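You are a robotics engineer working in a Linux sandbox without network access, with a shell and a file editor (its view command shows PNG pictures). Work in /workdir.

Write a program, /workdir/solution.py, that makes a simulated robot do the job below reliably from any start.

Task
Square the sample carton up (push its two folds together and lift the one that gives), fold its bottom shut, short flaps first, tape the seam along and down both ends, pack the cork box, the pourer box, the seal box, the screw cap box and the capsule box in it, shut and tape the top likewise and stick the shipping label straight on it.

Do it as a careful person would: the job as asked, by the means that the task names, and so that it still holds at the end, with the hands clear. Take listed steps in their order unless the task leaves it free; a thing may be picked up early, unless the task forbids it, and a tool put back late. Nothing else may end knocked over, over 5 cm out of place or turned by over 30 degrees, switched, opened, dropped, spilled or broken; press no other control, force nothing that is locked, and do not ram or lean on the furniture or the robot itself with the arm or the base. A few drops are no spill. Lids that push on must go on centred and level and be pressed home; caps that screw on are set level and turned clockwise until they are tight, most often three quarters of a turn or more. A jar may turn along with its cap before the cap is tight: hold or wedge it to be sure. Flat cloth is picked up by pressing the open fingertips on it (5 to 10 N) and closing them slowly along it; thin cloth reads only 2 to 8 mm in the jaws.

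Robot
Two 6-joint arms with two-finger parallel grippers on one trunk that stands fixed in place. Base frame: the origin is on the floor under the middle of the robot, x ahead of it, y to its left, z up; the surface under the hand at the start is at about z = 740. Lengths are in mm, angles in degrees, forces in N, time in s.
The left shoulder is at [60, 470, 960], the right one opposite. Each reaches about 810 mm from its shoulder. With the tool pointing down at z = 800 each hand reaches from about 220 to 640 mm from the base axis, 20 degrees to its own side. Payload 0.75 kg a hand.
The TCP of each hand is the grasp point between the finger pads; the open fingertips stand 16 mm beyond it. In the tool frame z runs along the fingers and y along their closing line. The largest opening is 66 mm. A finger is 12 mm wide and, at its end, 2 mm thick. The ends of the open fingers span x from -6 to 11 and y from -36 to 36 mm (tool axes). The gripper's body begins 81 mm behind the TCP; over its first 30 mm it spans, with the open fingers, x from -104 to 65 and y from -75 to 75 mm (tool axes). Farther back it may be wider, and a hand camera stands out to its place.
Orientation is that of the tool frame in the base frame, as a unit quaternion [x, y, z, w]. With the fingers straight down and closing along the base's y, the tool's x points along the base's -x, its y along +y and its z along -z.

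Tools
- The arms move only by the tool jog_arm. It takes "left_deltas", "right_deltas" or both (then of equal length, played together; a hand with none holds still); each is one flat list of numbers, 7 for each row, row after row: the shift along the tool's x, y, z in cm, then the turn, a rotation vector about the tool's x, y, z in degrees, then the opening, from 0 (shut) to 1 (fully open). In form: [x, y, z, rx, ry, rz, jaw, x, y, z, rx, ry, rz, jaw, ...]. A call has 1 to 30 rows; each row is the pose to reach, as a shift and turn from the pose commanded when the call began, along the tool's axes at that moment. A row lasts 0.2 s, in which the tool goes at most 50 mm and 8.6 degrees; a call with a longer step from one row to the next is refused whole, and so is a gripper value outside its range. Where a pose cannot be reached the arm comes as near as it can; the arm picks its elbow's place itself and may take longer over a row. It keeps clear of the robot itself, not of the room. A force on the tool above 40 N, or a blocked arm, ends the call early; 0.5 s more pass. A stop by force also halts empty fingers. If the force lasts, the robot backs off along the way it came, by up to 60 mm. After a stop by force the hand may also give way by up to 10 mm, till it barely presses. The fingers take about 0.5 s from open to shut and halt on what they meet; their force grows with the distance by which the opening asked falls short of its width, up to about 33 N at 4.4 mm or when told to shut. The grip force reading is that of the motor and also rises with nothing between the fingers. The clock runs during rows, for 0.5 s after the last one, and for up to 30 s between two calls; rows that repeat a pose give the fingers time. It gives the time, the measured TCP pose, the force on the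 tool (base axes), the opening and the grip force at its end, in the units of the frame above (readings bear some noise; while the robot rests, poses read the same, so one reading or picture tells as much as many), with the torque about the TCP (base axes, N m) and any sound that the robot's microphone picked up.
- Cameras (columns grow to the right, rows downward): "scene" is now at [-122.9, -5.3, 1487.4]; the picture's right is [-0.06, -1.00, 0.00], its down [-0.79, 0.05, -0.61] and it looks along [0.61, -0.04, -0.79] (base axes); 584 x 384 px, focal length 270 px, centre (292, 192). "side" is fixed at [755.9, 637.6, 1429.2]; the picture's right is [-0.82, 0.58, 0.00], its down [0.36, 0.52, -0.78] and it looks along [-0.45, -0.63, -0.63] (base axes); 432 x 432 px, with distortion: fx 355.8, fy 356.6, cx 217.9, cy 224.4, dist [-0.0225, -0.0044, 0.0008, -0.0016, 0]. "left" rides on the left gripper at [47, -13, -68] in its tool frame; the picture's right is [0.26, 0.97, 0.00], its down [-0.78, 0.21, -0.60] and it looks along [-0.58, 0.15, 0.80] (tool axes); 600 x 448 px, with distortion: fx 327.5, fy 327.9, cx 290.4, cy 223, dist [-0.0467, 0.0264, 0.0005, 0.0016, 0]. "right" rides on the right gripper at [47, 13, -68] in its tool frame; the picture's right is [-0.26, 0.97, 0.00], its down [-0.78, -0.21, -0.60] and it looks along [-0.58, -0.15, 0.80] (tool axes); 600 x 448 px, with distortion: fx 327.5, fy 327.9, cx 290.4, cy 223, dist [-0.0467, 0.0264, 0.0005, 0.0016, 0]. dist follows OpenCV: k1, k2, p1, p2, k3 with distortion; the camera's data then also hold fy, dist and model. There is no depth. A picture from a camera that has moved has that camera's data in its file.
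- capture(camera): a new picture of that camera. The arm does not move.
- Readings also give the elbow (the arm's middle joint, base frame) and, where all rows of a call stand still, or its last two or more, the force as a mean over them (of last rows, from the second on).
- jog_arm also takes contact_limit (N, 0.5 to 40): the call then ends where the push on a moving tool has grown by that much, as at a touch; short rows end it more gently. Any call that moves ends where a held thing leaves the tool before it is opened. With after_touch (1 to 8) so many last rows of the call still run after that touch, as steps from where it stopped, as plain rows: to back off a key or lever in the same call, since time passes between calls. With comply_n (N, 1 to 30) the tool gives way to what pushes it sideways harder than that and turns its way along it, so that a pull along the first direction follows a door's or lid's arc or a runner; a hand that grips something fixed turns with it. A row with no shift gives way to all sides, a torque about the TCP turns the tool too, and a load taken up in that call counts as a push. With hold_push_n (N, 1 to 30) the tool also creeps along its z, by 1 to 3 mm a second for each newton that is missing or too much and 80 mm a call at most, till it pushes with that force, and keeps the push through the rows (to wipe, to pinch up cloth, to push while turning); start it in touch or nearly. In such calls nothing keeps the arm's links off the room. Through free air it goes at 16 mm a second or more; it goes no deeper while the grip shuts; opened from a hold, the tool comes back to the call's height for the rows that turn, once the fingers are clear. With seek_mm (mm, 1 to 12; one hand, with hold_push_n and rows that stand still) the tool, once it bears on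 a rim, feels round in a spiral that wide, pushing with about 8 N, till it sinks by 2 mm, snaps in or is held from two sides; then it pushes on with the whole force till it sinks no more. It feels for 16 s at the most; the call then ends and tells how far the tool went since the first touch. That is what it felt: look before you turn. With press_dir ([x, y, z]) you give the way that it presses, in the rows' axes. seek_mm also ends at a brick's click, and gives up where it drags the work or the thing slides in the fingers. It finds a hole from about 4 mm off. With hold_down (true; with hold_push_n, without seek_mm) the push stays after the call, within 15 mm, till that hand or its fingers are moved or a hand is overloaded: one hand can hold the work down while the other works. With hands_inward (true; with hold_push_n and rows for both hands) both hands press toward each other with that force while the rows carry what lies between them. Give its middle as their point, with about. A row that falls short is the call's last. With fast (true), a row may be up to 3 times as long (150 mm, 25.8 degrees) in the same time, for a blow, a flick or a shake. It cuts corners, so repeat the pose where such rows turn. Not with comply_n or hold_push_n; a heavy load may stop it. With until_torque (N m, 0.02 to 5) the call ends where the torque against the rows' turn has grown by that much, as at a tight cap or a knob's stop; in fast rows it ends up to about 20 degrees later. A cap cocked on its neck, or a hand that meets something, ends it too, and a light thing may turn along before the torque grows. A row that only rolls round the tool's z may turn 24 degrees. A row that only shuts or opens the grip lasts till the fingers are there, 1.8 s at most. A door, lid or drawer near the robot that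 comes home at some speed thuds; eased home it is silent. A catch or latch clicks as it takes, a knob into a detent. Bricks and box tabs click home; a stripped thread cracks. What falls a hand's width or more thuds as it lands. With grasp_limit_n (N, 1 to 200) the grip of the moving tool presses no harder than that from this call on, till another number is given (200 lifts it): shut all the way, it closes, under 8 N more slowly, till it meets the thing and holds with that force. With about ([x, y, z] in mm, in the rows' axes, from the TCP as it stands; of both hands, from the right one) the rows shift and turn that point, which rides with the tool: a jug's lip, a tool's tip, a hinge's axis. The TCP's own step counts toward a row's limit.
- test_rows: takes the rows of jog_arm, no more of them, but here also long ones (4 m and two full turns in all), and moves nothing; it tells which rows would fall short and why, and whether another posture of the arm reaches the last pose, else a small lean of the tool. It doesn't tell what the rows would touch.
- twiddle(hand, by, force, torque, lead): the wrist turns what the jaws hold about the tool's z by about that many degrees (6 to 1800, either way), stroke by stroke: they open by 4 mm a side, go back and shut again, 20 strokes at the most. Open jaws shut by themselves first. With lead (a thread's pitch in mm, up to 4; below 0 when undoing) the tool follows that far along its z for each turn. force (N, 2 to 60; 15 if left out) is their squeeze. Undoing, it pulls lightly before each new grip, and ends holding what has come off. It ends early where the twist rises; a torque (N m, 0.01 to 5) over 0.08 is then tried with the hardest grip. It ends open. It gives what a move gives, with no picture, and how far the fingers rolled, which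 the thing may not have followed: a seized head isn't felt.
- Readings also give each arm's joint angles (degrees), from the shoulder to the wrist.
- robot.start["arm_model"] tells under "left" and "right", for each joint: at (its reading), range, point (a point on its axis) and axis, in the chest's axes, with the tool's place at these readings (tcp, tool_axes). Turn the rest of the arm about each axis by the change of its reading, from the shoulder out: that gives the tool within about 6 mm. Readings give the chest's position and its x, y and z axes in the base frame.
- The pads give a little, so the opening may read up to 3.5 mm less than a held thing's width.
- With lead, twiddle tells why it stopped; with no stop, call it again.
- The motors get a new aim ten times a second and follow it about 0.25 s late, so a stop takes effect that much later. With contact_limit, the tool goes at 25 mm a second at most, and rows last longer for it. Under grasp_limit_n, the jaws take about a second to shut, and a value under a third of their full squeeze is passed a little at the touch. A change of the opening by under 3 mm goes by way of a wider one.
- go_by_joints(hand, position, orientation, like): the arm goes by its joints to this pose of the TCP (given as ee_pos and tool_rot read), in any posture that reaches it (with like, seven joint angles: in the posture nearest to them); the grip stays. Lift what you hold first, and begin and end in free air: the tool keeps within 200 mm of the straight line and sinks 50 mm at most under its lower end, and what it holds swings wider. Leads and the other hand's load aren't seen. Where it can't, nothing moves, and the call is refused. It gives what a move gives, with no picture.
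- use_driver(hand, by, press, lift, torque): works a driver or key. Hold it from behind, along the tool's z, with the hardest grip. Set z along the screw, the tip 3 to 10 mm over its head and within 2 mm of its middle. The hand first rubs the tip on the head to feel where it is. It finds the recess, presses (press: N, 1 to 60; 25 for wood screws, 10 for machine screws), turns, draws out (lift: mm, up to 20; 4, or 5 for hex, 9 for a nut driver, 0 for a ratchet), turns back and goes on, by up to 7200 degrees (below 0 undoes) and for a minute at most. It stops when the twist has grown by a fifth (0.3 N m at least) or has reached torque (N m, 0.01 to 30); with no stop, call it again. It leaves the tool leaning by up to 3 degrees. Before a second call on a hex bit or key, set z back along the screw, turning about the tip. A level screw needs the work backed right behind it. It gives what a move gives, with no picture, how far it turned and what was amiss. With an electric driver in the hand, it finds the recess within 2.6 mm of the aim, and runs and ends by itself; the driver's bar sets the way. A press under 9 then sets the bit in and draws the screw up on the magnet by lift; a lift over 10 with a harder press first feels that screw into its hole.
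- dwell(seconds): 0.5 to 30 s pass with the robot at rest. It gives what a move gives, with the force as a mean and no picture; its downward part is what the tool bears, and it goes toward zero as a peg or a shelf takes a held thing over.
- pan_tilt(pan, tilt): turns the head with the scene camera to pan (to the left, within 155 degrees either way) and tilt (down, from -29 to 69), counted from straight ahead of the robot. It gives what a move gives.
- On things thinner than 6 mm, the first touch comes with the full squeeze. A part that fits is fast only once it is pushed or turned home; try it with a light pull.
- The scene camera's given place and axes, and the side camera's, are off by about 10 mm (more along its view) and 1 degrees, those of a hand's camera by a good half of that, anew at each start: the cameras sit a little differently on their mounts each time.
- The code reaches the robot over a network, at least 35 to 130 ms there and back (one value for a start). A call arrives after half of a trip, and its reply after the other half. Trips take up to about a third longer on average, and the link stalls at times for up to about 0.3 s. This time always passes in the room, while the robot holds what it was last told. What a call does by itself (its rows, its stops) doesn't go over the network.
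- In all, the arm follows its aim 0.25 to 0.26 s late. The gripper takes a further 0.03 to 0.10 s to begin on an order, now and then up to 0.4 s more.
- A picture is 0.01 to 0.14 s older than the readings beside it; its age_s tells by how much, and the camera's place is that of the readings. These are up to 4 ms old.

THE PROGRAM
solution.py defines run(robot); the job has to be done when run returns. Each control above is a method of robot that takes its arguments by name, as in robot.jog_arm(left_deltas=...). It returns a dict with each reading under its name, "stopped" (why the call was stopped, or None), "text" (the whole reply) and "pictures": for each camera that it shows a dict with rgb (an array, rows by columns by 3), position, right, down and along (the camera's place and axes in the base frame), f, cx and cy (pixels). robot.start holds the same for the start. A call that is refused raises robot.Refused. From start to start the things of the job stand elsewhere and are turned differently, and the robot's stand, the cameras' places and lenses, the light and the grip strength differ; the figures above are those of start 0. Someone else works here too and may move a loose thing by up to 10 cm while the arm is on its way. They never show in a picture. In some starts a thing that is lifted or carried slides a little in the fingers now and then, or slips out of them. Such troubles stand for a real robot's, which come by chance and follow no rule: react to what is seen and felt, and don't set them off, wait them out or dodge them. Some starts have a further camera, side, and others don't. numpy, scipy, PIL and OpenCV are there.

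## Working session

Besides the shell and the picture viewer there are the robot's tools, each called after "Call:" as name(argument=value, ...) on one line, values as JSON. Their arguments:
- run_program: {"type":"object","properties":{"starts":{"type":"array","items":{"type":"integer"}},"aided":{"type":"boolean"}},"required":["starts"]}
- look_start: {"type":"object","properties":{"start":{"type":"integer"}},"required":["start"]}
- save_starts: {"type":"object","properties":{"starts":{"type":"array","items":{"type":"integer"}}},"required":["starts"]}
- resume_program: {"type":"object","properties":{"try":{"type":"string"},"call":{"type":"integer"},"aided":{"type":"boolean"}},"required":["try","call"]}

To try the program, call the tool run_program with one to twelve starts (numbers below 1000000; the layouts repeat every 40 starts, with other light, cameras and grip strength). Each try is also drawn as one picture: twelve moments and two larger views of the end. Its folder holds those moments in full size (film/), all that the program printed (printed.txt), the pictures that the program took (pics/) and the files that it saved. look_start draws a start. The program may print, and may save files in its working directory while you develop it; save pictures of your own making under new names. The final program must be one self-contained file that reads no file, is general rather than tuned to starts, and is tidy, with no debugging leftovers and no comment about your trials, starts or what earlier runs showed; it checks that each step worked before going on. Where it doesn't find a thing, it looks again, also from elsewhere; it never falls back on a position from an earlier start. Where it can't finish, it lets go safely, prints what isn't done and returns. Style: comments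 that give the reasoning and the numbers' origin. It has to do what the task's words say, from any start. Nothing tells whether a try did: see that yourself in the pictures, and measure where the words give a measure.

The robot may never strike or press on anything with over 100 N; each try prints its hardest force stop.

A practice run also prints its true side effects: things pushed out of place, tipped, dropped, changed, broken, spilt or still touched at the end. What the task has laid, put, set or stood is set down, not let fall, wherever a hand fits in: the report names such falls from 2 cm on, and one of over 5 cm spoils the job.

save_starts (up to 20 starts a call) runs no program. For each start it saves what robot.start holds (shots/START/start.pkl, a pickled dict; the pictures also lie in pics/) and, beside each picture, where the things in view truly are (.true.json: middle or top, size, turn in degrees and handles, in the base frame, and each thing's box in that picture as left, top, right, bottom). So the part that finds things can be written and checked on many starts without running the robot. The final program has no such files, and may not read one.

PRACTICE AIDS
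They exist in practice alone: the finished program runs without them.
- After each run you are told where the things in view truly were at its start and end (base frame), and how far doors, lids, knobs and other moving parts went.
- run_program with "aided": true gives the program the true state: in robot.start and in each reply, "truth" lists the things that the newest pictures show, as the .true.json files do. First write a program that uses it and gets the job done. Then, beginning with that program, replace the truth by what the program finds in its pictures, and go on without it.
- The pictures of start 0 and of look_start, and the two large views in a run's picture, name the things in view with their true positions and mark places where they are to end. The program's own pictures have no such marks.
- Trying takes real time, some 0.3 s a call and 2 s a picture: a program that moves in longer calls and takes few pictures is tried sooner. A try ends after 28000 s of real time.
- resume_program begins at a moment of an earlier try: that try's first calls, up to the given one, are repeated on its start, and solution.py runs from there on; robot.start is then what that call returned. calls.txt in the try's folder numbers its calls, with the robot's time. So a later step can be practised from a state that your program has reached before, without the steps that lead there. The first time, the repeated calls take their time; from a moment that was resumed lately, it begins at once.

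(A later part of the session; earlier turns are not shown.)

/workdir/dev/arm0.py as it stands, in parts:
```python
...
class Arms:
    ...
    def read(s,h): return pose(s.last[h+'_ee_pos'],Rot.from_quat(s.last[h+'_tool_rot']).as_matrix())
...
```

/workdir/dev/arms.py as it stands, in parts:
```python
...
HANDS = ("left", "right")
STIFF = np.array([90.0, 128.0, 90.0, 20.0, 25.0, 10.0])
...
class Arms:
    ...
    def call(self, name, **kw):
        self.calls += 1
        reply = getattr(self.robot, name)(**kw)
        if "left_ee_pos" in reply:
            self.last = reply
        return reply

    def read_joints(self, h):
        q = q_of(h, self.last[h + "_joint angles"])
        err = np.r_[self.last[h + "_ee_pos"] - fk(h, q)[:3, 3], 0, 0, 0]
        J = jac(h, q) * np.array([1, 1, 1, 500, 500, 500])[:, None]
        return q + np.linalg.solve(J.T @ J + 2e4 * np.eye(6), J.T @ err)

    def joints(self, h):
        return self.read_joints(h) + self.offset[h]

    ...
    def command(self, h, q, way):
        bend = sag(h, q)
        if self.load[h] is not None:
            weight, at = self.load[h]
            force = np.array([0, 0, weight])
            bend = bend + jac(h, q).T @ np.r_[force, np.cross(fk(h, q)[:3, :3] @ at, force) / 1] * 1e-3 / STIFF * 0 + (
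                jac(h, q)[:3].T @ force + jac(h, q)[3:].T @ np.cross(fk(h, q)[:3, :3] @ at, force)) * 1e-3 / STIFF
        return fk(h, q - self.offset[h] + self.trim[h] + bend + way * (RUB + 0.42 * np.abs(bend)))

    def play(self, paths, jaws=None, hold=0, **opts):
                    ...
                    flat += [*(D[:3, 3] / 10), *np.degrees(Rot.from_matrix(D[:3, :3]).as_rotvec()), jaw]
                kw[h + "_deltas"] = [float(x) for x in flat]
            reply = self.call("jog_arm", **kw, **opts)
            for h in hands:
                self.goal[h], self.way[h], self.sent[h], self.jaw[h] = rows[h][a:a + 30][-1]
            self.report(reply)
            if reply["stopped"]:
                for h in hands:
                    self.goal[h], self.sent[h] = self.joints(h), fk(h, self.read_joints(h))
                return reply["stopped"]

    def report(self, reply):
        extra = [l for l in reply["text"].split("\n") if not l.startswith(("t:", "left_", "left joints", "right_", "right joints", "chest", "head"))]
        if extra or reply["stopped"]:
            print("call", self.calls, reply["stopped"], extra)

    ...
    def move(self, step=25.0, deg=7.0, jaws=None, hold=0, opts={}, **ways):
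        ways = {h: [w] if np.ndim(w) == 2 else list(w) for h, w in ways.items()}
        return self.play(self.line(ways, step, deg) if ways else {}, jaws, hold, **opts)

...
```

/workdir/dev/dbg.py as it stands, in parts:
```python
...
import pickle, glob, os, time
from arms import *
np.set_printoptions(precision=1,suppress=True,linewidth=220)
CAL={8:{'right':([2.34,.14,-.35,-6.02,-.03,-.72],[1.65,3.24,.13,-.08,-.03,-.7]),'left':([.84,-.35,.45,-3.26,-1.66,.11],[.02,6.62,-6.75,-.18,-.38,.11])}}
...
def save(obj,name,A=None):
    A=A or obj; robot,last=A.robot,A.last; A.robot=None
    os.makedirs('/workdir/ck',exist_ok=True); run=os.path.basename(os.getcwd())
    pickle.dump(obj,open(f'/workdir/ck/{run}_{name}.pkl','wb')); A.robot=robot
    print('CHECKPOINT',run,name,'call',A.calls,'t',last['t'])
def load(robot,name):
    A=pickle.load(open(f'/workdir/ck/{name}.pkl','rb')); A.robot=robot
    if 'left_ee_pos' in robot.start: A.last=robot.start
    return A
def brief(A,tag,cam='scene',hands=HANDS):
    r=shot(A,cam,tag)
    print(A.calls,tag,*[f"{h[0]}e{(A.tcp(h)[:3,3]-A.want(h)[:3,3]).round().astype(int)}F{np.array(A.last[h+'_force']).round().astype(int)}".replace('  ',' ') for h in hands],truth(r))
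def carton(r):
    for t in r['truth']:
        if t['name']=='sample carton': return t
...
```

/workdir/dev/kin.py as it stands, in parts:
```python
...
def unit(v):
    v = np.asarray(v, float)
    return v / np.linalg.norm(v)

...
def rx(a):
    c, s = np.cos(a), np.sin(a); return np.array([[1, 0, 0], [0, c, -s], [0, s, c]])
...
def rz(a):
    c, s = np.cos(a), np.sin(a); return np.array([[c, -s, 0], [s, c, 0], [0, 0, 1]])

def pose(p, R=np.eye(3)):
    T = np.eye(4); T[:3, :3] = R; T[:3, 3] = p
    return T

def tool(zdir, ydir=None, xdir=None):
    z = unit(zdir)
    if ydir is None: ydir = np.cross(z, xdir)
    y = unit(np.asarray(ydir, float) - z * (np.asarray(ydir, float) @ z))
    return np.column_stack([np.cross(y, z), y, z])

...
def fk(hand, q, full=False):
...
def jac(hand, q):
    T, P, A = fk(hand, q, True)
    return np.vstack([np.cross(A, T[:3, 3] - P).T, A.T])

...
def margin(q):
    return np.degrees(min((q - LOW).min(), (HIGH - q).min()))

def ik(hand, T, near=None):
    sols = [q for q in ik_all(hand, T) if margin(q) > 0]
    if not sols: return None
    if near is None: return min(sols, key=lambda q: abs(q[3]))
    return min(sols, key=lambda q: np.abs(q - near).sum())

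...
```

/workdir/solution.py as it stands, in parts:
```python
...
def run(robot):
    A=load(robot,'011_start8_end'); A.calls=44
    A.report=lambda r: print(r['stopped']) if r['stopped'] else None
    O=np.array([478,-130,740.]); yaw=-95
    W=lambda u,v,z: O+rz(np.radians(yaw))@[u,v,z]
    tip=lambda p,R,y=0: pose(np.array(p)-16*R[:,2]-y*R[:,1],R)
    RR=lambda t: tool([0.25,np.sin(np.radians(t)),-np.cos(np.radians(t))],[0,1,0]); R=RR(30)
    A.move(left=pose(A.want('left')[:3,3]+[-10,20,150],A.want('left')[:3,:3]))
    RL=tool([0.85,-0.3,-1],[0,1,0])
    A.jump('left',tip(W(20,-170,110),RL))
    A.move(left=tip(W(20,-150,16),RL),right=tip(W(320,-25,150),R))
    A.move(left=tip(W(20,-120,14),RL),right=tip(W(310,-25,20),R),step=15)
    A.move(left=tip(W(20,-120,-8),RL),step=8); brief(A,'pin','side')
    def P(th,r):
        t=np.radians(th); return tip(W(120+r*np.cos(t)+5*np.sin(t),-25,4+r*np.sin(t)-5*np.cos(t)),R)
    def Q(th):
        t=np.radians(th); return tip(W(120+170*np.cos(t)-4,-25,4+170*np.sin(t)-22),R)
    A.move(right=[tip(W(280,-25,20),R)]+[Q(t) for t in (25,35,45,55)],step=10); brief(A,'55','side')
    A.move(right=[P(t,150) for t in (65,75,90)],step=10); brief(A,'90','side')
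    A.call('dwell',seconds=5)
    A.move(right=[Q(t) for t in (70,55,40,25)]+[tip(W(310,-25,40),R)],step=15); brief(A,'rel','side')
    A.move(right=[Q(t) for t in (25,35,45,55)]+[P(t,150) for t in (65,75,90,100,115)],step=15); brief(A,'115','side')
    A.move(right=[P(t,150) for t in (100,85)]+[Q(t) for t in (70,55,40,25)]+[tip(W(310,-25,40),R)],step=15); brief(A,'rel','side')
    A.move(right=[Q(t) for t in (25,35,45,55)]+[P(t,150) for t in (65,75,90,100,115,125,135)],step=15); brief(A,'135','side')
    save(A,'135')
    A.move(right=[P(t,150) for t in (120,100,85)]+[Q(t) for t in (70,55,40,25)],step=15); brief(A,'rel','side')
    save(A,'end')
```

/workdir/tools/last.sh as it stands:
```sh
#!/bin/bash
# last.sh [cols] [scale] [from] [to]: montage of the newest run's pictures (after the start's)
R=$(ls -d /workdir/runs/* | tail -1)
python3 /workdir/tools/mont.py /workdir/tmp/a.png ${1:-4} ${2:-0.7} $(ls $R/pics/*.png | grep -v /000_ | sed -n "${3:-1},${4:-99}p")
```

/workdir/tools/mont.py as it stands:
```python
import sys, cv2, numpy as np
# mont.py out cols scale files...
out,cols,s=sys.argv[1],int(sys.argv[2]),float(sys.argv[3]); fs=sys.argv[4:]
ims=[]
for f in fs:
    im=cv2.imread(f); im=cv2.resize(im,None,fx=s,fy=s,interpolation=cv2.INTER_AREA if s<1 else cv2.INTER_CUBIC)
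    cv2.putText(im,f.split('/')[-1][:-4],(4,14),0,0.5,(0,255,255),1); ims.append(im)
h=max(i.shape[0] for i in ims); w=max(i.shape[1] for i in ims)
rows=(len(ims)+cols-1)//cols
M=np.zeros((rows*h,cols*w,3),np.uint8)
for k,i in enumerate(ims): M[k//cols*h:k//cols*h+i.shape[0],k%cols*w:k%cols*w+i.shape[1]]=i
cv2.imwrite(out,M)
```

View /workdir/tmp/a.png

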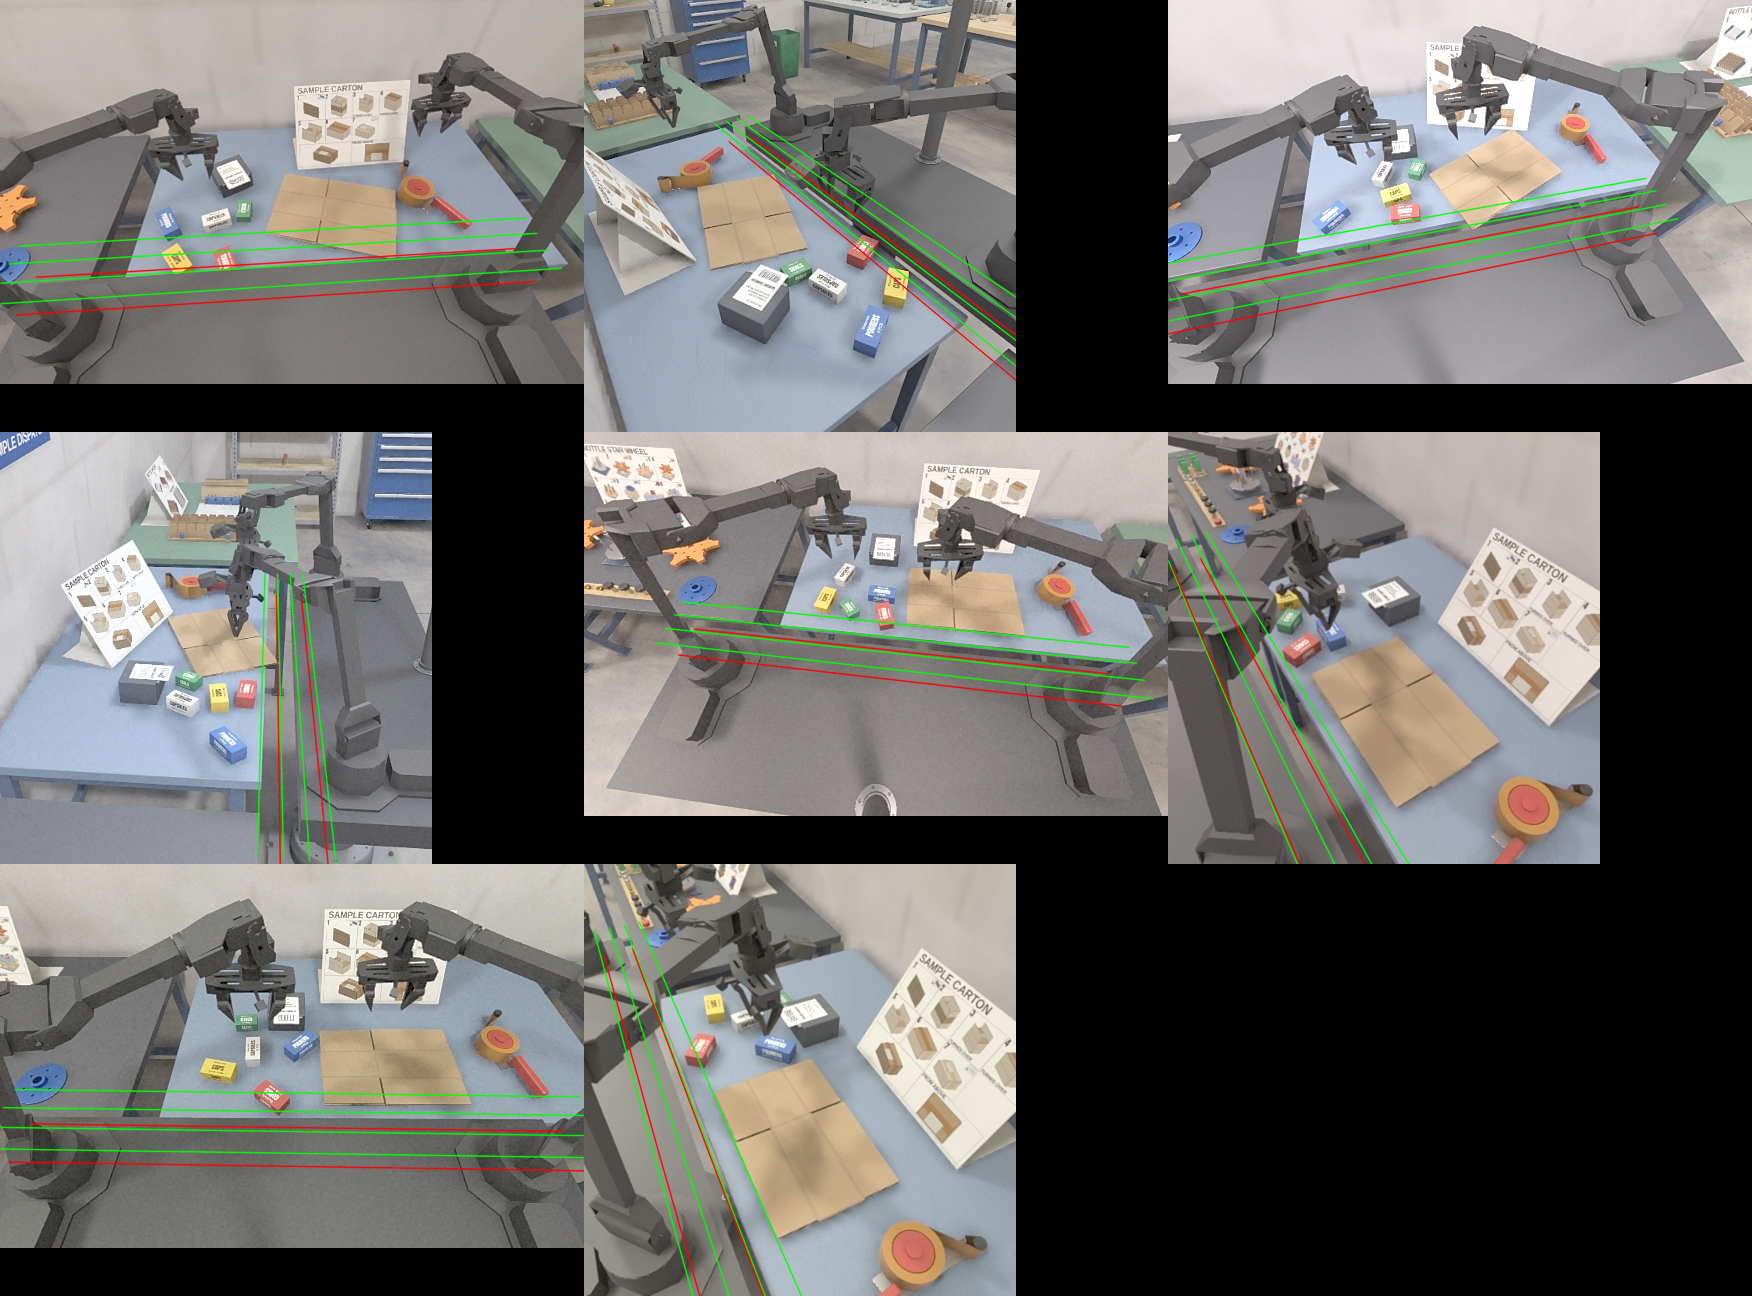

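```bash
cd /workdir
sed -i 's/RL=tool(\[0.85,-0.3,-1\],\[0,1,0\])/RL=tool([0.8,-0.55,-1],[0.5,1,0])/; s/W(20,/W(-10,/g' solution.py; python3 - <<'E'
import sys; sys.path.insert(0,'/workdir/dev')
from dbg import *
O=np.array([478,-130,740.]); yaw=-95
W=lambda u,v,z: O+rz(np.radians(yaw))@[u,v,z]
tip=lambda p,R,y=0: pose(np.array(p)-16*R[:,2]-y*R[:,1],R)
RL=tool([0.8,-0.55,-1],[0.5,1,0])
print(np.degrees(ik('left',tip(W(-10,-120,-8),RL))))
E
```

```text
[-70.5  58.   69.3  60.7  28.  -90.8]
```

Call:
resume_program(try="011_start8", call=44, aided=true)

```text
start 8: the program crashed; ended at 96 s after 19 calls; force stops 0; side effects: none; picture: runs/013_start8/film.png
truly, at the start (base frame, mm): sample carton middle [445.0, -165.0, 742.0], turned -90.0 degrees; cork box middle [326.0, 32.0, 759.0], turned -162.0 degrees; sample carton inside top [400.0, -165.0, 828.0], turned -90.0 degrees; pourer box middle [420.0, 50.0, 760.0], turned -93.0 degrees; seal box middle [342.0, 160.0, 757.0], turned -141.0 degrees; screw cap box middle [372.0, 253.0, 758.0], turned -11.0 degrees; capsule box middle [498.0, 204.0, 760.0], turned -21.0 degrees; shipping label middle [605.0, 60.0, 815.0], turned -90.0 degrees; sample carton left bottom flap middle [355.0, -130.0, 749.0], turned to 0.0 degrees (shut 90.0, open 0.0); sample carton front bottom flap middle [351.0, -165.0, 742.0], turned to 0.0 degrees (shut 90.0, open 0.0); sample carton left wall middle [445.0, -130.0, 749.0], turned to 2.0 degrees (shut 90.0, open 0.0); sample carton left top flap middle [535.0, -130.0, 749.0], turned to 0.0 degrees (shut 90.0, open 0.0); sample carton back bottom flap middle [351.0, -335.0, 752.0], turned to 0.0 degrees (shut 90.0, open 0.0); sample carton front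 top flap middle [539.0, -165.0, 742.0], turned to 0.0 degrees (shut 90.0, open 0.0); sample carton back wall middle [445.0, -335.0, 752.0], turned to 178.0 degrees (shut 90.0, open 0.0); sample carton right bottom flap middle [355.0, -370.0, 745.0], turned to -0.0 degrees (shut 90.0, open 0.0)
truly, at the end (base frame, mm): sample carton middle [493.0, -112.0, 742.0], turned -97.0 degrees; cork box middle [326.0, 32.0, 759.0], turned -162.0 degrees; sample carton inside top [449.0, -107.0, 828.0], turned -97.0 degrees; pourer box middle [428.0, 79.0, 760.0], turned -89.0 degrees; screw cap box middle [372.0, 253.0, 758.0], turned -11.0 degrees; capsule box middle [498.0, 204.0, 760.0], turned -21.0 degrees; shipping label middle [605.0, 60.0, 815.0], turned -90.0 degrees; sample carton front bottom flap middle [400.0, -101.0, 742.0], turned to 0.0 degrees (shut 90.0, open 0.0); sample carton left bottom flap middle [408.0, -62.0, 772.0], turned to 0.7 degrees (shut 90.0, open 0.0); sample carton left wall middle [498.0, -73.0, 772.0], turned to 18.2 degrees (shut 90.0, open 0.0); sample carton back wall middle [473.0, -273.0, 799.0], turned to 161.8 degrees (shut 90.0, open 0.0); sample carton back bottom flap middle [380.0, -261.0, 799.0], turned to 0.0 degrees (shut 90.0, open 0.0); sample carton left top flap middle [587.0, -84.0, 772.0], turned to 0.0 degrees (shut 90.0, open 0.0); sample carton front top flap middle [586.0, -124.0, 742.0], turned to 0.1 degrees (shut 90.0, open 0.0); sample carton right bottom flap middle [379.0, -301.0, 768.0], turned to -0.0 degrees (shut 90.0, open 0.0); sample carton back top flap middle [566.0, -284.0, 799.0], turned to 0.0 degrees (shut 90.0, open 0.0)
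truly, parts that move: sample carton left bottom flap turns from 90 (shut) to 0 (open) degrees: 0 at the start, 0 to 0.7 on the way, 0.7 at the end; sample carton front bottom flap turns from 90 (shut) to 0 (open) degrees: 0 at the start, -0.1 to 0.1 on the way, 0 at the end; sample carton left wall turns from 90 (shut) to 0 (open) degrees: 2 at the start, 2 to 18.2 on the way, 18.2 at the end; sample carton left top flap turns from 90 (shut) to 0 (open) degrees: 0 at the start, 0 to 0 on the way, 0 at the end; sample carton back bottom flap turns from 90 (shut) to 0 (open) degrees: 0 at the start, 0 to 0 on the way, 0 at the end; sample carton front top flap turns from 90 (shut) to 0 (open) degrees: 0 at the start, 0 to 0.1 on the way, 0.1 at the end; sample carton back wall turns from 90 (shut) to 0 (open) degrees: 178 at the start, 161.8 to 178 on the way, 161.8 at the end; sample carton right bottom flap turns from 90 (shut) to 0 (open) degrees: -0 at the start, -0 to -0 on the way, -0 at the end
50 pin le[ 0 -6 14]F[-5 11 13] re[0 5 5]F[-3 0 3] C [487.0, -138.0, 742.0] yaw -96.0 tilt 0 fbf=-0 lbf=1 rbf=-0 lw=15 bw=165 bbf=0 rtf=-0
52 55 le[-1 -7 12]F[-5 10 13] re[0 2 7]F[ 0 0 -6] C [493.0, -112.0, 742.0] yaw -97.0 tilt 0 fbf=0 lbf=1 bw=162 rw=18 bbf=0 rbf=-0 lw=18 btf=0
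54 90 le[-1 -7 12]F[-5 9 13] re[-1 3 8]F[-6 -3 0] C [493.0, -112.0, 742.0] yaw -97.0 tilt 0 fbf=0 lbf=1 bw=162 bbf=0 lw=18 rw=18 rbf=-0 btf=0
57 rel le[-1 -7 12]F[-5 10 13] re[2 4 6]F[-3 0 2] C [493.0, -112.0, 742.0] yaw -97.0 tilt 0 fbf=0 lbf=1 rbf=-0 lw=18 bbf=0 bw=162 rtf=-0
59 115 le[-1 -7 12]F[-6 8 13] re[-2 4 9]F[-6 -3 2] C [493.0, -112.0, 742.0] yaw -97.0 tilt 0 fbf=0 lbf=1 bw=162 bbf=0 lw=18 rw=18 rbf=-0 btf=0
61 rel le[-1 -7 12]F[-5 9 13] re[2 4 6]F[-5 2 3] C [493.0, -112.0, 742.0] yaw -97.0 tilt 0 fbf=0 lbf=1 rbf=-0 lw=18 bbf=0 bw=162 rtf=-0
63 135 le[-1 -7 12]F[-6 8 13] re[-1 3 10]F[-6 -4 2] C [493.0, -112.0, 742.0] yaw -97.0 tilt 0 fbf=0 lbf=1 lw=18 bw=162 bbf=0 ltf=0 ftf=0 rbf=-0
Traceback (most recent call last):
  File "solution.py", line 27, in run
    save(A,'135')
    ~~~~^^^^^^^^^
  File "/workdir/dev/dbg.py", line 29, in save
    pickle.dump(obj,open(f'/workdir/ck/{run}_{name}.pkl','wb')); A.robot=robot
    ~~~~~~~~~~~^^^^^^^^^^^^^^^^^^^^^^^^^^^^^^^^^^^^^^^^^^^^^^^^
AttributeError: Can't get local object 'run.<locals>.<lambda>'
```

```bash
cd /workdir; tools/last.sh 4 0.8 1 8
```

```text
(no output)
```

View /workdir/tmp/a.png

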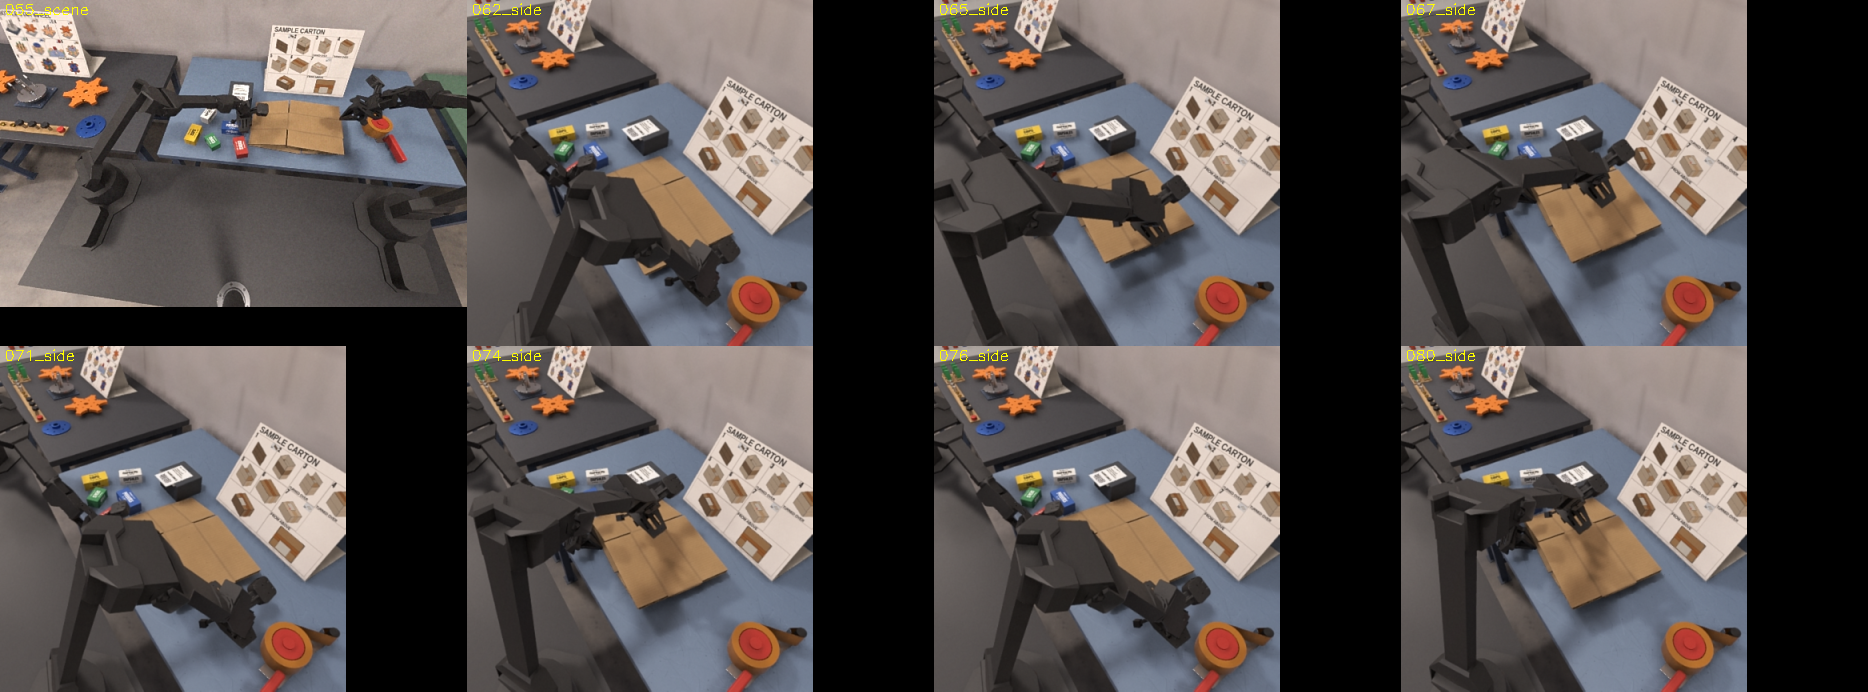

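```bash
cd /workdir; cat > dev/body.py <<'E'
from kin import *

TABLE = 740.0

def lattice(*ranges, step=12.0):
    axes = [np.linspace(a, b, max(2, int(np.ceil(abs(b - a) / step)) + 1)) for a, b in ranges]
    P = np.stack(np.meshgrid(*axes, indexing="ij"), -1).reshape(-1, 3)
    return P[np.any((P == P.min(0)) | (P == P.max(0)), 1)]

def finger_points():
    P = []
    for z in (16, 10, 3, -5, -15, -25, -35, -45, -57, -68):
        f = min((16 - z) / 61, 1)
        for x in np.linspace(-4 - 21 * f, 9 + 16 * f, 3 if f < 0.4 else 5):
            P += [[x, 0, z], [x, 2 + 25 * f, z]]
    return np.array(P)

FINGER = finger_points()
PALM = np.vstack([lattice((-22, 22), (-76, 76), (-92, -68)), lattice((45, 65), (-22, 22), (-92, -64)),
                  lattice((-112, -65), (-25, 25), (-135, -92)), lattice((-65, 45), (-15, 15), (-125, -95), step=18),
                  lattice((-32, 32), (-36, 36), (-230, -92), step=22)])

def hand_points(T, opening, tips=True):
    F = FINGER if tips else FINGER[FINGER[:, 2] < 0]
    F = F + [0, opening / 2, 0]
    return np.vstack([F, F * [1, -1, 1], PALM]) @ T[:3, :3].T + T[:3, 3]

def arm_points(hand, q):
    _, P, _ = fk(hand, q, True)
    return np.vstack([np.linspace(P[2], P[3], 14), np.linspace(P[0], P[2], 10)])

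def box_distance(P, T, size):
    d = np.abs((P - T[:3, 3]) @ T[:3, :3]) - np.asarray(size) / 2
    return np.linalg.norm(np.maximum(d, 0), axis=1) + np.minimum(d.max(1), 0)

def clearance(P, boxes):
    return min([box_distance(P, T, size).min() for T, size in boxes] + [1e3])

def tube_plates(T, wall, flaps={}):
    """Plates of the carton. T: middle of the front wall's inner face; x along it to the right, y toward the top, z inward."""
    t = np.radians(wall)
    side = 170 * np.array([np.cos(t), 0, np.sin(t)])
    A, B = np.array([-120.0, 0, 0]), np.array([120.0, 0, 0])
    out = {}
    for name, a, b in (("front", A, B), ("right", B, B + side), ("back", B + side, A + side), ("left", A + side, A)):
        x = unit(b - a)
        R = np.column_stack([x, [0, 1, 0], np.cross(x, [0, 1, 0])])
        width = np.linalg.norm(b - a)
        half, flap = (50.5, 85.0) if width > 200 else (47.0, 85.0)
        W = T @ pose((a + b) / 2, R)
        out[name] = (W @ pose([0, 0, -1.6]), [width, 2 * half, 3.2])
        for end, s in (("top", 1), ("bottom", -1)):
            H = W @ pose([0, s * half, 0], rx(s * np.radians(flaps.get(name + " " + end, 0))))
            out[name + " " + end] = (H @ pose([0, s * flap / 2, -1.6]), [width - 6, flap, 3.2])
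    return out
E
python3 - <<'E'
import re
s=open('/workdir/dev/arms.py').read()
old=s[s.index("            bend = bend + jac(h, q).T @ np.r_[force"):s.index("        return fk(h, q - self.offset[h] + self.trim")]
s=s.replace(old,"            bend = bend + jac(h, q).T @ np.r_[force, np.cross(fk(h, q)[:3, :3] @ at, force)] * 1e-3 / STIFF\n")
s=s.replace("self.goal[h], self.sent[h] = self.joints(h), fk(h, self.read_joints(h))","self.goal[h] = self.joints(h)\n                    self.sent[h] = self.command(h, self.goal[h], np.zeros(6))")
s=s.replace('"chest", "head"))]','"chest", "head", "stops so", "stopped in"))]')
open('/workdir/dev/arms.py','w').write(s)
s=open('/workdir/dev/dbg.py').read()
s=s.replace("from arms import *","from arms import *\nfrom body import *")
s+='''
def tip(p,R,y=0,x=0): return pose(np.array(p)-16*R[:,2]-y*R[:,1]-x*R[:,0],R)
def clear(tag,T,op,plates,h=None):
    P=hand_points(T,op,False); d={k:box_distance(P,*b).min() for k,b in plates.items()}; k=min(d,key=d.get)
    q=ik(h,T) if h else None
    print(tag,k,round(d[k],1),'table',round(P[:,2].min()-740), None if q is None else (np.degrees(q).round(),round(margin(q))))
'''
open('/workdir/dev/dbg.py','w').write(s)
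E
python3 - <<'E'
import sys; sys.path.insert(0,'/workdir/dev')
from dbg import *
O=np.array([457,-153,740.]); yaw=-92
W=lambda u,v,z: O+rz(np.radians(yaw))@[u,v,z]
F=pose(O+[0,0,3.5],rz(np.radians(yaw)))
for u in (-20,0,30):
  for zd in ([0.8,-0.55,-1],[0.9,-0.5,-1],[1,-0.7,-1]):
    RL=tool(zd,[0.5,1,0])
    for th in (53,90,135): clear(f'{u} {zd} {th}',tip(W(u,-118,3.5),RL),0,{k:v for k,v in tube_plates(F,th).items() if k!='front bottom'},'left')
E
```

```text
-20 [0.8, -0.55, -1] 53 back bottom 1.6 table 8 (array([-73.,  59.,  65.,  56.,  32., -87.]), 11)
-20 [0.8, -0.55, -1] 90 back bottom -1.6 table 8 (array([-73.,  59.,  65.,  56.,  32., -87.]), 11)
-20 [0.8, -0.55, -1] 135 back bottom -1.3 table 8 (array([-73.,  59.,  65.,  56.,  32., -87.]), 11)
-20 [0.9, -0.5, -1] 53 back bottom 2.4 table 7 (array([-75.,  61.,  62.,  58.,  37., -89.]), 9)
-20 [0.9, -0.5, -1] 90 back bottom -0.6 table 7 (array([-75.,  61.,  62.,  58.,  37., -89.]), 9)
-20 [0.9, -0.5, -1] 135 back bottom -0.6 table 7 (array([-75.,  61.,  62.,  58.,  37., -89.]), 9)
-20 [1, -0.7, -1] 53 left bottom 6.7 table 3 (array([ -74.,   59.,   69.,   75.,   30., -106.]), 11)
-20 [1, -0.7, -1] 90 left bottom -0.5 table 3 (array([ -74.,   59.,   69.,   75.,   30., -106.]), 11)
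-20 [1, -0.7, -1] 135 back bottom 2.3 table 3 (array([ -74.,   59.,   69.,   75.,   30., -106.]), 11)
0 [0.8, -0.55, -1] 53 left bottom -0.0 table 8 (array([-74.,  63.,  56.,  50.,  35., -81.]), 7)
0 [0.8, -0.55, -1] 90 back bottom -1.6 table 8 (array([-74.,  63.,  56.,  50.,  35., -81.]), 7)
0 [0.8, -0.55, -1] 135 back bottom -1.3 table 8 (array([-74.,  63.,  56.,  50.,  35., -81.]), 7)
0 [0.9, -0.5, -1] 53 back bottom -0.4 table 7 (array([-75.,  65.,  53.,  53.,  40., -83.]), 5)
0 [0.9, -0.5, -1] 90 back bottom -0.6 table 7 (array([-75.,  65.,  53.,  53.,  40., -83.]), 5)
0 [0.9, -0.5, -1] 135 back bottom -0.6 table 7 (array([-75.,  65.,  53.,  53.,  40., -83.]), 5)
0 [1, -0.7, -1] 53 left bottom 2.1 table 3 (array([-75.,  62.,  62.,  68.,  32., -98.]), 8)
0 [1, -0.7, -1] 90 back bottom 0.1 table 3 (array([-75.,  62.,  62.,  68.,  32., -98.]), 8)
0 [1, -0.7, -1] 135 back bottom 2.3 table 3 (array([-75.,  62.,  62.,  68.,  32., -98.]), 8)
30 [0.8, -0.55, -1] 53 back bottom -1.3 table 8 None
30 [0.8, -0.55, -1] 90 back bottom -1.6 table 8 None
30 [0.8, -0.55, -1] 135 back bottom -0.9 table 8 None
30 [0.9, -0.5, -1] 53 back bottom -1.2 table 7 None
30 [0.9, -0.5, -1] 90 back bottom -0.6 table 7 None
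30 [0.9, -0.5, -1] 135 back bottom -0.6 table 7 None
30 [1, -0.7, -1] 53 back bottom -0.5 table 3 (array([-76.,  69.,  47.,  58.,  36., -86.]), 1)
30 [1, -0.7, -1] 90 back bottom 0.1 table 3 (array([-76.,  69.,  47.,  58.,  36., -86.]), 1)
30 [1, -0.7, -1] 135 back bottom 2.3 table 3 (array([-76.,  69.,  47.,  58.,  36., -86.]), 1)
```

```bash
cd /workdir; cat > solution.py <<'E'
import sys; sys.path.insert(0,'/workdir/dev')
from dbg import *
def run(robot):
    A=load(robot,'010_start8_end'); A.calls=32
    O=np.array([457,-155,740.]); yaw=-92
    W=lambda u,v,z: O+rz(np.radians(yaw))@[u,v,z]
    RR=lambda t: tool([0.25,np.sin(np.radians(t)),-np.cos(np.radians(t))],[0,1,0]); R=RR(30); RL=tool([0.2,-0.38,-1],[1,0.0,0])
    # state of run 011 at call 32
    O0=np.array([450,-160,740.]); W0=lambda u,v,z: O0+rz(np.radians(-91))@[u,v,z]
    for h,T in (('right',tip(W0(205,-25,4+170*np.sin(np.radians(60))-14),R)),('left',tip(W0(-124,-25,0.8),RL))):
        q=ik(h,T,A.goal[h]); A.way[h]=np.sign(q-A.goal[h]); A.goal[h]=q
    A.way['left']=-A.way['left']*0+np.sign(A.goal['left']-load(robot,'010_start8_end').goal['left'])
    for h in HANDS: A.sent[h]=A.command(h,A.goal[h],A.way[h])
    def P(th,rho,ov=4):
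        t=np.radians(th); r=np.radians(rho); M=np.array([[np.cos(r),np.sin(r)],[-np.sin(r),np.cos(r)]])
        e=np.array([np.cos(t),np.sin(t)]); n=np.array([np.sin(t),-np.cos(t)])
        a=M@(np.array([-240,0])+14*e-5*n); c=M@(150*e+5*n); d=unit(c-a)
        a=a+ov*d+[120,4]; c=c-ov*d+[120,4]
        tl=np.radians(21+rho); 
        return tip(W(a[0],-25,a[1]),tool([0.2+rho/200,-np.sin(tl),-np.cos(tl)],[1,0.0,0])),tip(W(c[0],-25,c[1]),R)
    def go(L,tag):
        ps=[P(*l) for l in L]; s=A.move(left=[p[0] for p in ps],right=[p[1] for p in ps],step=12,deg=4); brief(A,tag,'side'); return s
    go([(62,0)],62)
    go([(70,5),(80,11),(90,17)],90)
    go([(100,23),(115,32)],115)
    go([(130,42)],130)
    save(A,'130')
    go([(115,28),(100,14),(90,4),(85,0)],85)
    go([(75,0,-10)],75)
    A.move(right=tip(W(230,-25,150),R)); brief(A,'free','side')
    A.call('dwell',seconds=10); brief(A,'10s','side')
    save(A,'end')
E
```

```text
(no output)
```

Call:
resume_program(try="011_start8", call=32, aided=true)

```text
start 8: the program ran to its end; ended at 56 s after 16 calls; force stops 0; side effects: none; picture: runs/014_start8/film.png
truly, at the start (base frame, mm): sample carton middle [445.0, -165.0, 742.0], turned -90.0 degrees; cork box middle [326.0, 32.0, 759.0], turned -162.0 degrees; sample carton inside top [400.0, -165.0, 828.0], turned -90.0 degrees; pourer box middle [420.0, 50.0, 760.0], turned -93.0 degrees; seal box middle [342.0, 160.0, 757.0], turned -141.0 degrees; screw cap box middle [372.0, 253.0, 758.0], turned -11.0 degrees; capsule box middle [498.0, 204.0, 760.0], turned -21.0 degrees; shipping label middle [605.0, 60.0, 815.0], turned -90.0 degrees; sample carton left bottom flap middle [355.0, -130.0, 749.0], turned to 0.0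 degrees (shut 90.0, open 0.0); sample carton front bottom flap middle [351.0, -165.0, 742.0], turned to 0.0 degrees (shut 90.0, open 0.0); sample carton left wall middle [445.0, -130.0, 749.0], turned to 2.0 degrees (shut 90.0, open 0.0); sample carton left top flap middle [535.0, -130.0, 749.0], turned to 0.0 degrees (shut 90.0, open 0.0); sample carton back bottom flap middle [351.0, -335.0, 752.0], turned to 0.0 degrees (shut 90.0, open 0.0); sample carton front top flap middle [539.0, -165.0, 742.0], turned to 0.0 degrees (shut 90.0, open 0.0); sample carton back wall middle [445.0, -335.0, 752.0], turned to 178.0 degrees (shut 90.0, open 0.0); sample carton right bottom flap middle [355.0, -370.0, 745.0], turned to -0.0 degrees (shut 90.0, open 0.0)
truly, at the end (base frame, mm): sample carton middle [466.0, -150.0, 742.0], turned -94.0 degrees; cork box middle [326.0, 32.0, 759.0], turned -162.0 degrees; pourer box middle [422.0, 68.0, 760.0], turned -90.0 degrees; seal box middle [342.0, 160.0, 757.0], turned -141.0 degrees; screw cap box middle [372.0, 253.0, 758.0], turned -11.0 degrees; capsule box middle [498.0, 204.0, 760.0], turned -21.0 degrees; shipping label middle [605.0, 60.0, 815.0], turned -90.0 degrees; sample carton left wall middle [471.0, -73.0, 817.0], turned to 57.9 degrees (shut 90.0, open 0.0); sample carton left bottom flap middle [381.0, -68.0, 816.0], turned to 1.2 degrees (shut 90.0, open 0.0); sample carton right wall middle [455.0, -316.0, 815.0], turned to 57.9 degrees (shut 90.0, open 0.0); sample carton right bottom flap middle [365.0, -310.0, 815.0], turned to -0.0 degrees (shut 90.0, open 0.0); sample carton front bottom flap middle [372.0, -144.0, 742.0], turned to 0.9 degrees (shut 90.0, open 0.0); sample carton left top flap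 middle [561.0, -79.0, 817.0], turned to 0.0 degrees (shut 90.0, open 0.0); sample carton back wall middle [460.0, -240.0, 890.0], turned to 122.1 degrees (shut 90.0, open 0.0); sample carton back bottom flap middle [367.0, -234.0, 890.0], turned to 0.0 degrees (shut 90.0, open 0.0); sample carton right top flap middle [545.0, -322.0, 815.0], turned to -0.0 degrees (shut 90.0, open 0.0)
truly, parts that move: sample carton left bottom flap turns from 90 (shut) to 0 (open) degrees: 0 at the start, 0 to 12.8 on the way, 1.2 at the end; sample carton front bottom flap turns from 90 (shut) to 0 (open) degrees: 0 at the start, -2 to 0.9 on the way, 0.9 at the end; sample carton left wall turns from 90 (shut) to 0 (open) degrees: 2 at the start, 2 to 127.7 on the way, 57.9 at the end; sample carton left top flap turns from 90 (shut) to 0 (open) degrees: 0 at the start, 0 to 0 on the way, 0 at the end; sample carton back bottom flap turns from 90 (shut) to 0 (open) degrees: 0 at the start, 0 to 0 on the way, 0 at the end; sample carton front top flap turns from 90 (shut) to 0 (open) degrees: 0 at the start, 0 to 0 on the way, 0 at the end; sample carton back wall turns from 90 (shut) to 0 (open) degrees: 178 at the start, 52.3 to 178 on the way, 122.1 at the end; sample carton right bottom flap turns from 90 (shut) to 0 (open) degrees: -0 at the start, -0 to -0 on the way, -0 at the end
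34 62 le[ 17 21 -10]F[-1 10 -5] re[ 10 -23  6]F[ -6 -12 11] C [473.0, -142.0, 747.0] yaw -93.0 tilt 2 lw=54 lbf=0 rw=54 rbf=-0 bw=126 fbf=0 bbf=0 ltf=0
36 90 le[13 12 -3]F[10 -6 -5] re[ 13 -18 14]F[-2 -8 11] C [471.0, -149.0, 785.0] yaw -93.0 tilt 21 lw=86 lbf=0 rw=86 rbf=-0 bw=94 bbf=0 fbf=0 ltf=0
38 115 le[ 3 3 -3]F[ 8 -9 -8] re[ 16 -13 18]F[-2 -7 14] C [466.0, -162.0, 814.0] yaw -90.0 tilt 37 lw=112 lbf=0 rw=112 rbf=-0 bw=68 bbf=0 fbf=0 ltf=0
40 130 le[ 0 3 -6]F[ 0 2 -2] re[15 -9 19]F[-4 -6 19] C [466.0, -175.0, 828.0] yaw -90.0 tilt 46 lw=128 lbf=0 rw=128 rbf=-0 bw=52 bbf=0 fbf=0 ltf=0
CHECKPOINT 014_start8 130 call 40 t 38.3
42 85 le[27 24 0]F[-12 28  5] re[ 20 -34 12]F[ -3 -18 16] C [489.0, -135.0, 752.0] yaw -96.0 tilt 5 lw=72 lbf=13 rw=72 rbf=-0 bw=108 fbf=-2 bbf=0 rtf=-0
44 75 le[14 13 -3]F[12 -8 -5] re[ 5 -4 7]F[ 6 -2 3] C [478.0, -137.0, 749.0] yaw -96.0 tilt 3 lbf=1 lw=67 rw=67 rbf=-0 bw=113 fbf=1 bbf=0 rtf=-0
46 free le[ 0 0 -2]F[ 8 -11 -5] re[ 0 -2 1]F[ 4 0 -1] C [466.0, -150.0, 742.0] yaw -94.0 tilt 0 lw=58 lbf=1 rw=58 rbf=-0 fbf=1 ltf=0 bw=122 bbf=0
48 10s le[1 0 1]F[ 6 -7 -4] re[-1 -2 1]F[ 2 0 -2] C [466.0, -150.0, 742.0] yaw -94.0 tilt 0 lw=58 lbf=1 rw=58 rbf=-0 fbf=1 ltf=0 bw=122 bbf=0
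CHECKPOINT 014_start8 end call 48 t 55.9
```

```bash
cd /workdir; R=$(ls -d runs/* | tail -1); python3 tools/mont.py tmp/a.png 4 0.7 $(ls $R/pics/*.png | tail -8)
```

```text
(no output)
```

View /workdir/tmp/a.png

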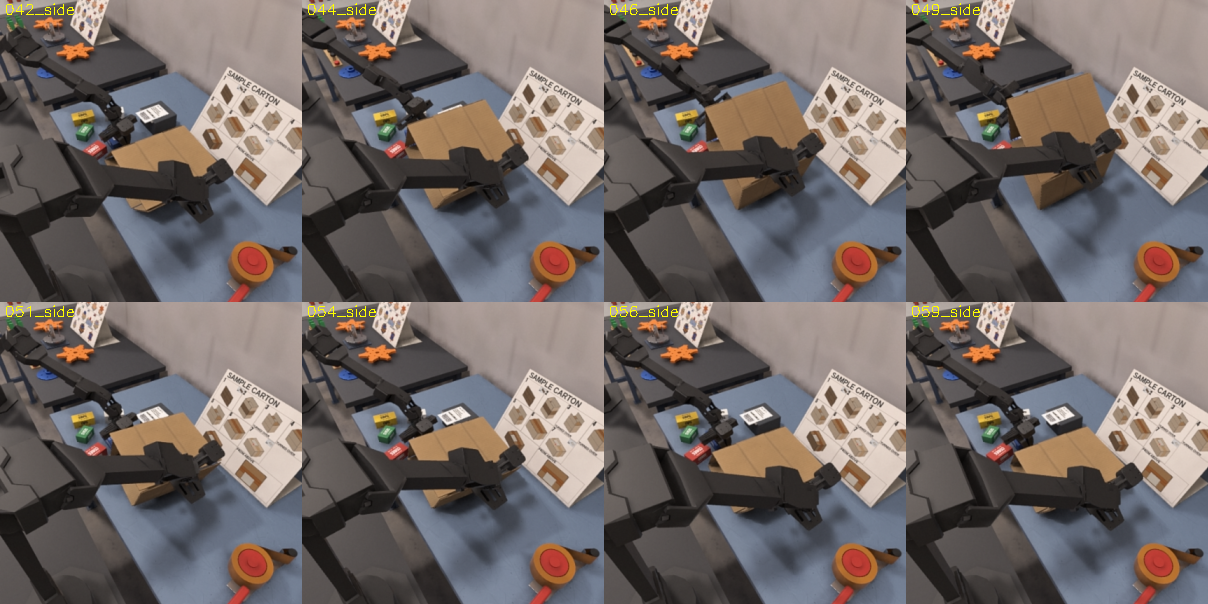

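```bash
cd /workdir; python3 - <<'E'
import sys,pickle; sys.path.insert(0,'/workdir/dev')
from dbg import *
L=pickle.load(open('runs/014_start8/log.pkl','rb'))
for t in L[3]['truth'][:3]: print(t)
print([t for t in L[3]['truth'] if 'left wall' in t['name']])
for d in L[:6]:
    c=[t for t in d['truth'] if t['name']=='sample carton'][0]; th=[t['now'] for t in d['truth'] if 'left wall' in t['name']][0]
    sgn=1 if c['centre'][2]>743 else 0
    F=pose(c['centre'],rz(np.radians(c['yaw']))@ry(np.radians(c['tilt'])))@pose([0,0,1.6])
    pl=tube_plates(F,th)
    o=[]
    for h in HANDS:
        T=fk(h,d['q'][h]); p=(np.linalg.inv(pl[h][0])@T@[2,0,16,1])[:3]
        P=hand_points(T,0,False); dd={k:box_distance(P,*b).min() for k,b in pl.items()}; k=min(dd,key=dd.get)
        o+=[h,'r',round(85+(p[0] if h=='right' else -p[0])),'v',round(p[1]),'out',round(-p[2]-1.6),k,round(dd[k])]
    print(d['tag'],th,*o)
E
```

```text
{'name': 'sample carton', 'centre': [466.0, -175.0, 828.0], 'size': [240.0, 101.0, 4.0], 'yaw': -90.0, 'tilt': 46, 'foot_top_z': [740.0, 916.0]}
{'name': 'cork box', 'centre': [326.0, 32.0, 759.0], 'size': [90.0, 50.0, 38.0], 'yaw': -162.0, 'tilt': 0, 'foot_top_z': [740.0, 778.0]}
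{'name': 'sample carton inside', 'top': [421.0, -238.0, 888.0], 'size': [228.0, 158.0], 'yaw': -90.0}
[{'name': 'sample carton left wall', 'centre': [465.0, -104.0, 1000.0], 'moves': 'turns', 'axis': [-1.0, 0.0, 0.0], 'pivot': [465.0, -119.0, 1084.0], 'now': 127.7, 'shut_open': [90.0, 0.0]}]
62 54.0 left r -5 v -27 out -2 left 5 right r 172 v -27 out -1 back 16
90 86.0 left r -4 v -28 out -3 left 5 right r 173 v -22 out 0 back 17
115 112.5 left r -6 v -28 out -5 left 5 right r 173 v -24 out 1 back 16
130 127.7 left r -5 v -32 out -3 left bottom 8 right r 173 v -24 out 2 back 15
85 71.6 left r -7 v -38 out -1 left -2 right r 175 v -23 out -1 back 19
75 66.9 left r -7 v -40 out -1 left bottom -2 right r 172 v -28 out 0 back 17
```

```bash
cd /workdir; cat > solution.py <<'E'
import sys; sys.path.insert(0,'/workdir/dev')
from dbg import *
def run(robot):
    A=load(robot,'014_start8_130'); A.calls=40
    O=np.array([466,-152,740.]); yaw=-92
    W=lambda u,v,z: O+rz(np.radians(yaw))@[u,v,z]
    RR=lambda t: tool([0.25,np.sin(np.radians(t)),-np.cos(np.radians(t))],[0,1,0]); R=RR(30)
    def P(th,rho,ov=4):
        t=np.radians(th); r=np.radians(rho); M=np.array([[np.cos(r),np.sin(r)],[-np.sin(r),np.cos(r)]])
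        e=np.array([np.cos(t),np.sin(t)]); n=np.array([np.sin(t),-np.cos(t)])
        a=M@(np.array([-240,0])-4*e-1*n); c=M@(173*e+3*n); d=unit(c-a)
        a=a+ov*d+[120,4]; c=c-ov*d+[120,4]
        tl=np.radians(21+rho+min(rho/2,8)); 
        return tip(W(a[0],-28,a[1]),tool([0.2+rho/200,-np.sin(tl),-np.cos(tl)],[1,0.0,0])),tip(W(c[0],-25,c[1]),R)
    def go(L,tag):
        ps=[P(*l) for l in L]; s=A.move(left=[p[0] for p in ps],right=[p[1] for p in ps],step=12,deg=4); brief(A,tag,'side'); return s
    go([(128,44)],128)
    A.call('dwell',seconds=30); brief(A,'30s','side')
    A.call('dwell',seconds=30); brief(A,'60s','side')
    go([(115,36),(100,26)],100)
    go([(90,18),(80,10),(70,3)],70)
    go([(65,0,-10)],65)
    A.move(right=tip(W(240,-25,180),R)); brief(A,'free','side')
    save(A,'end')
E
```

```text
(no output)
```

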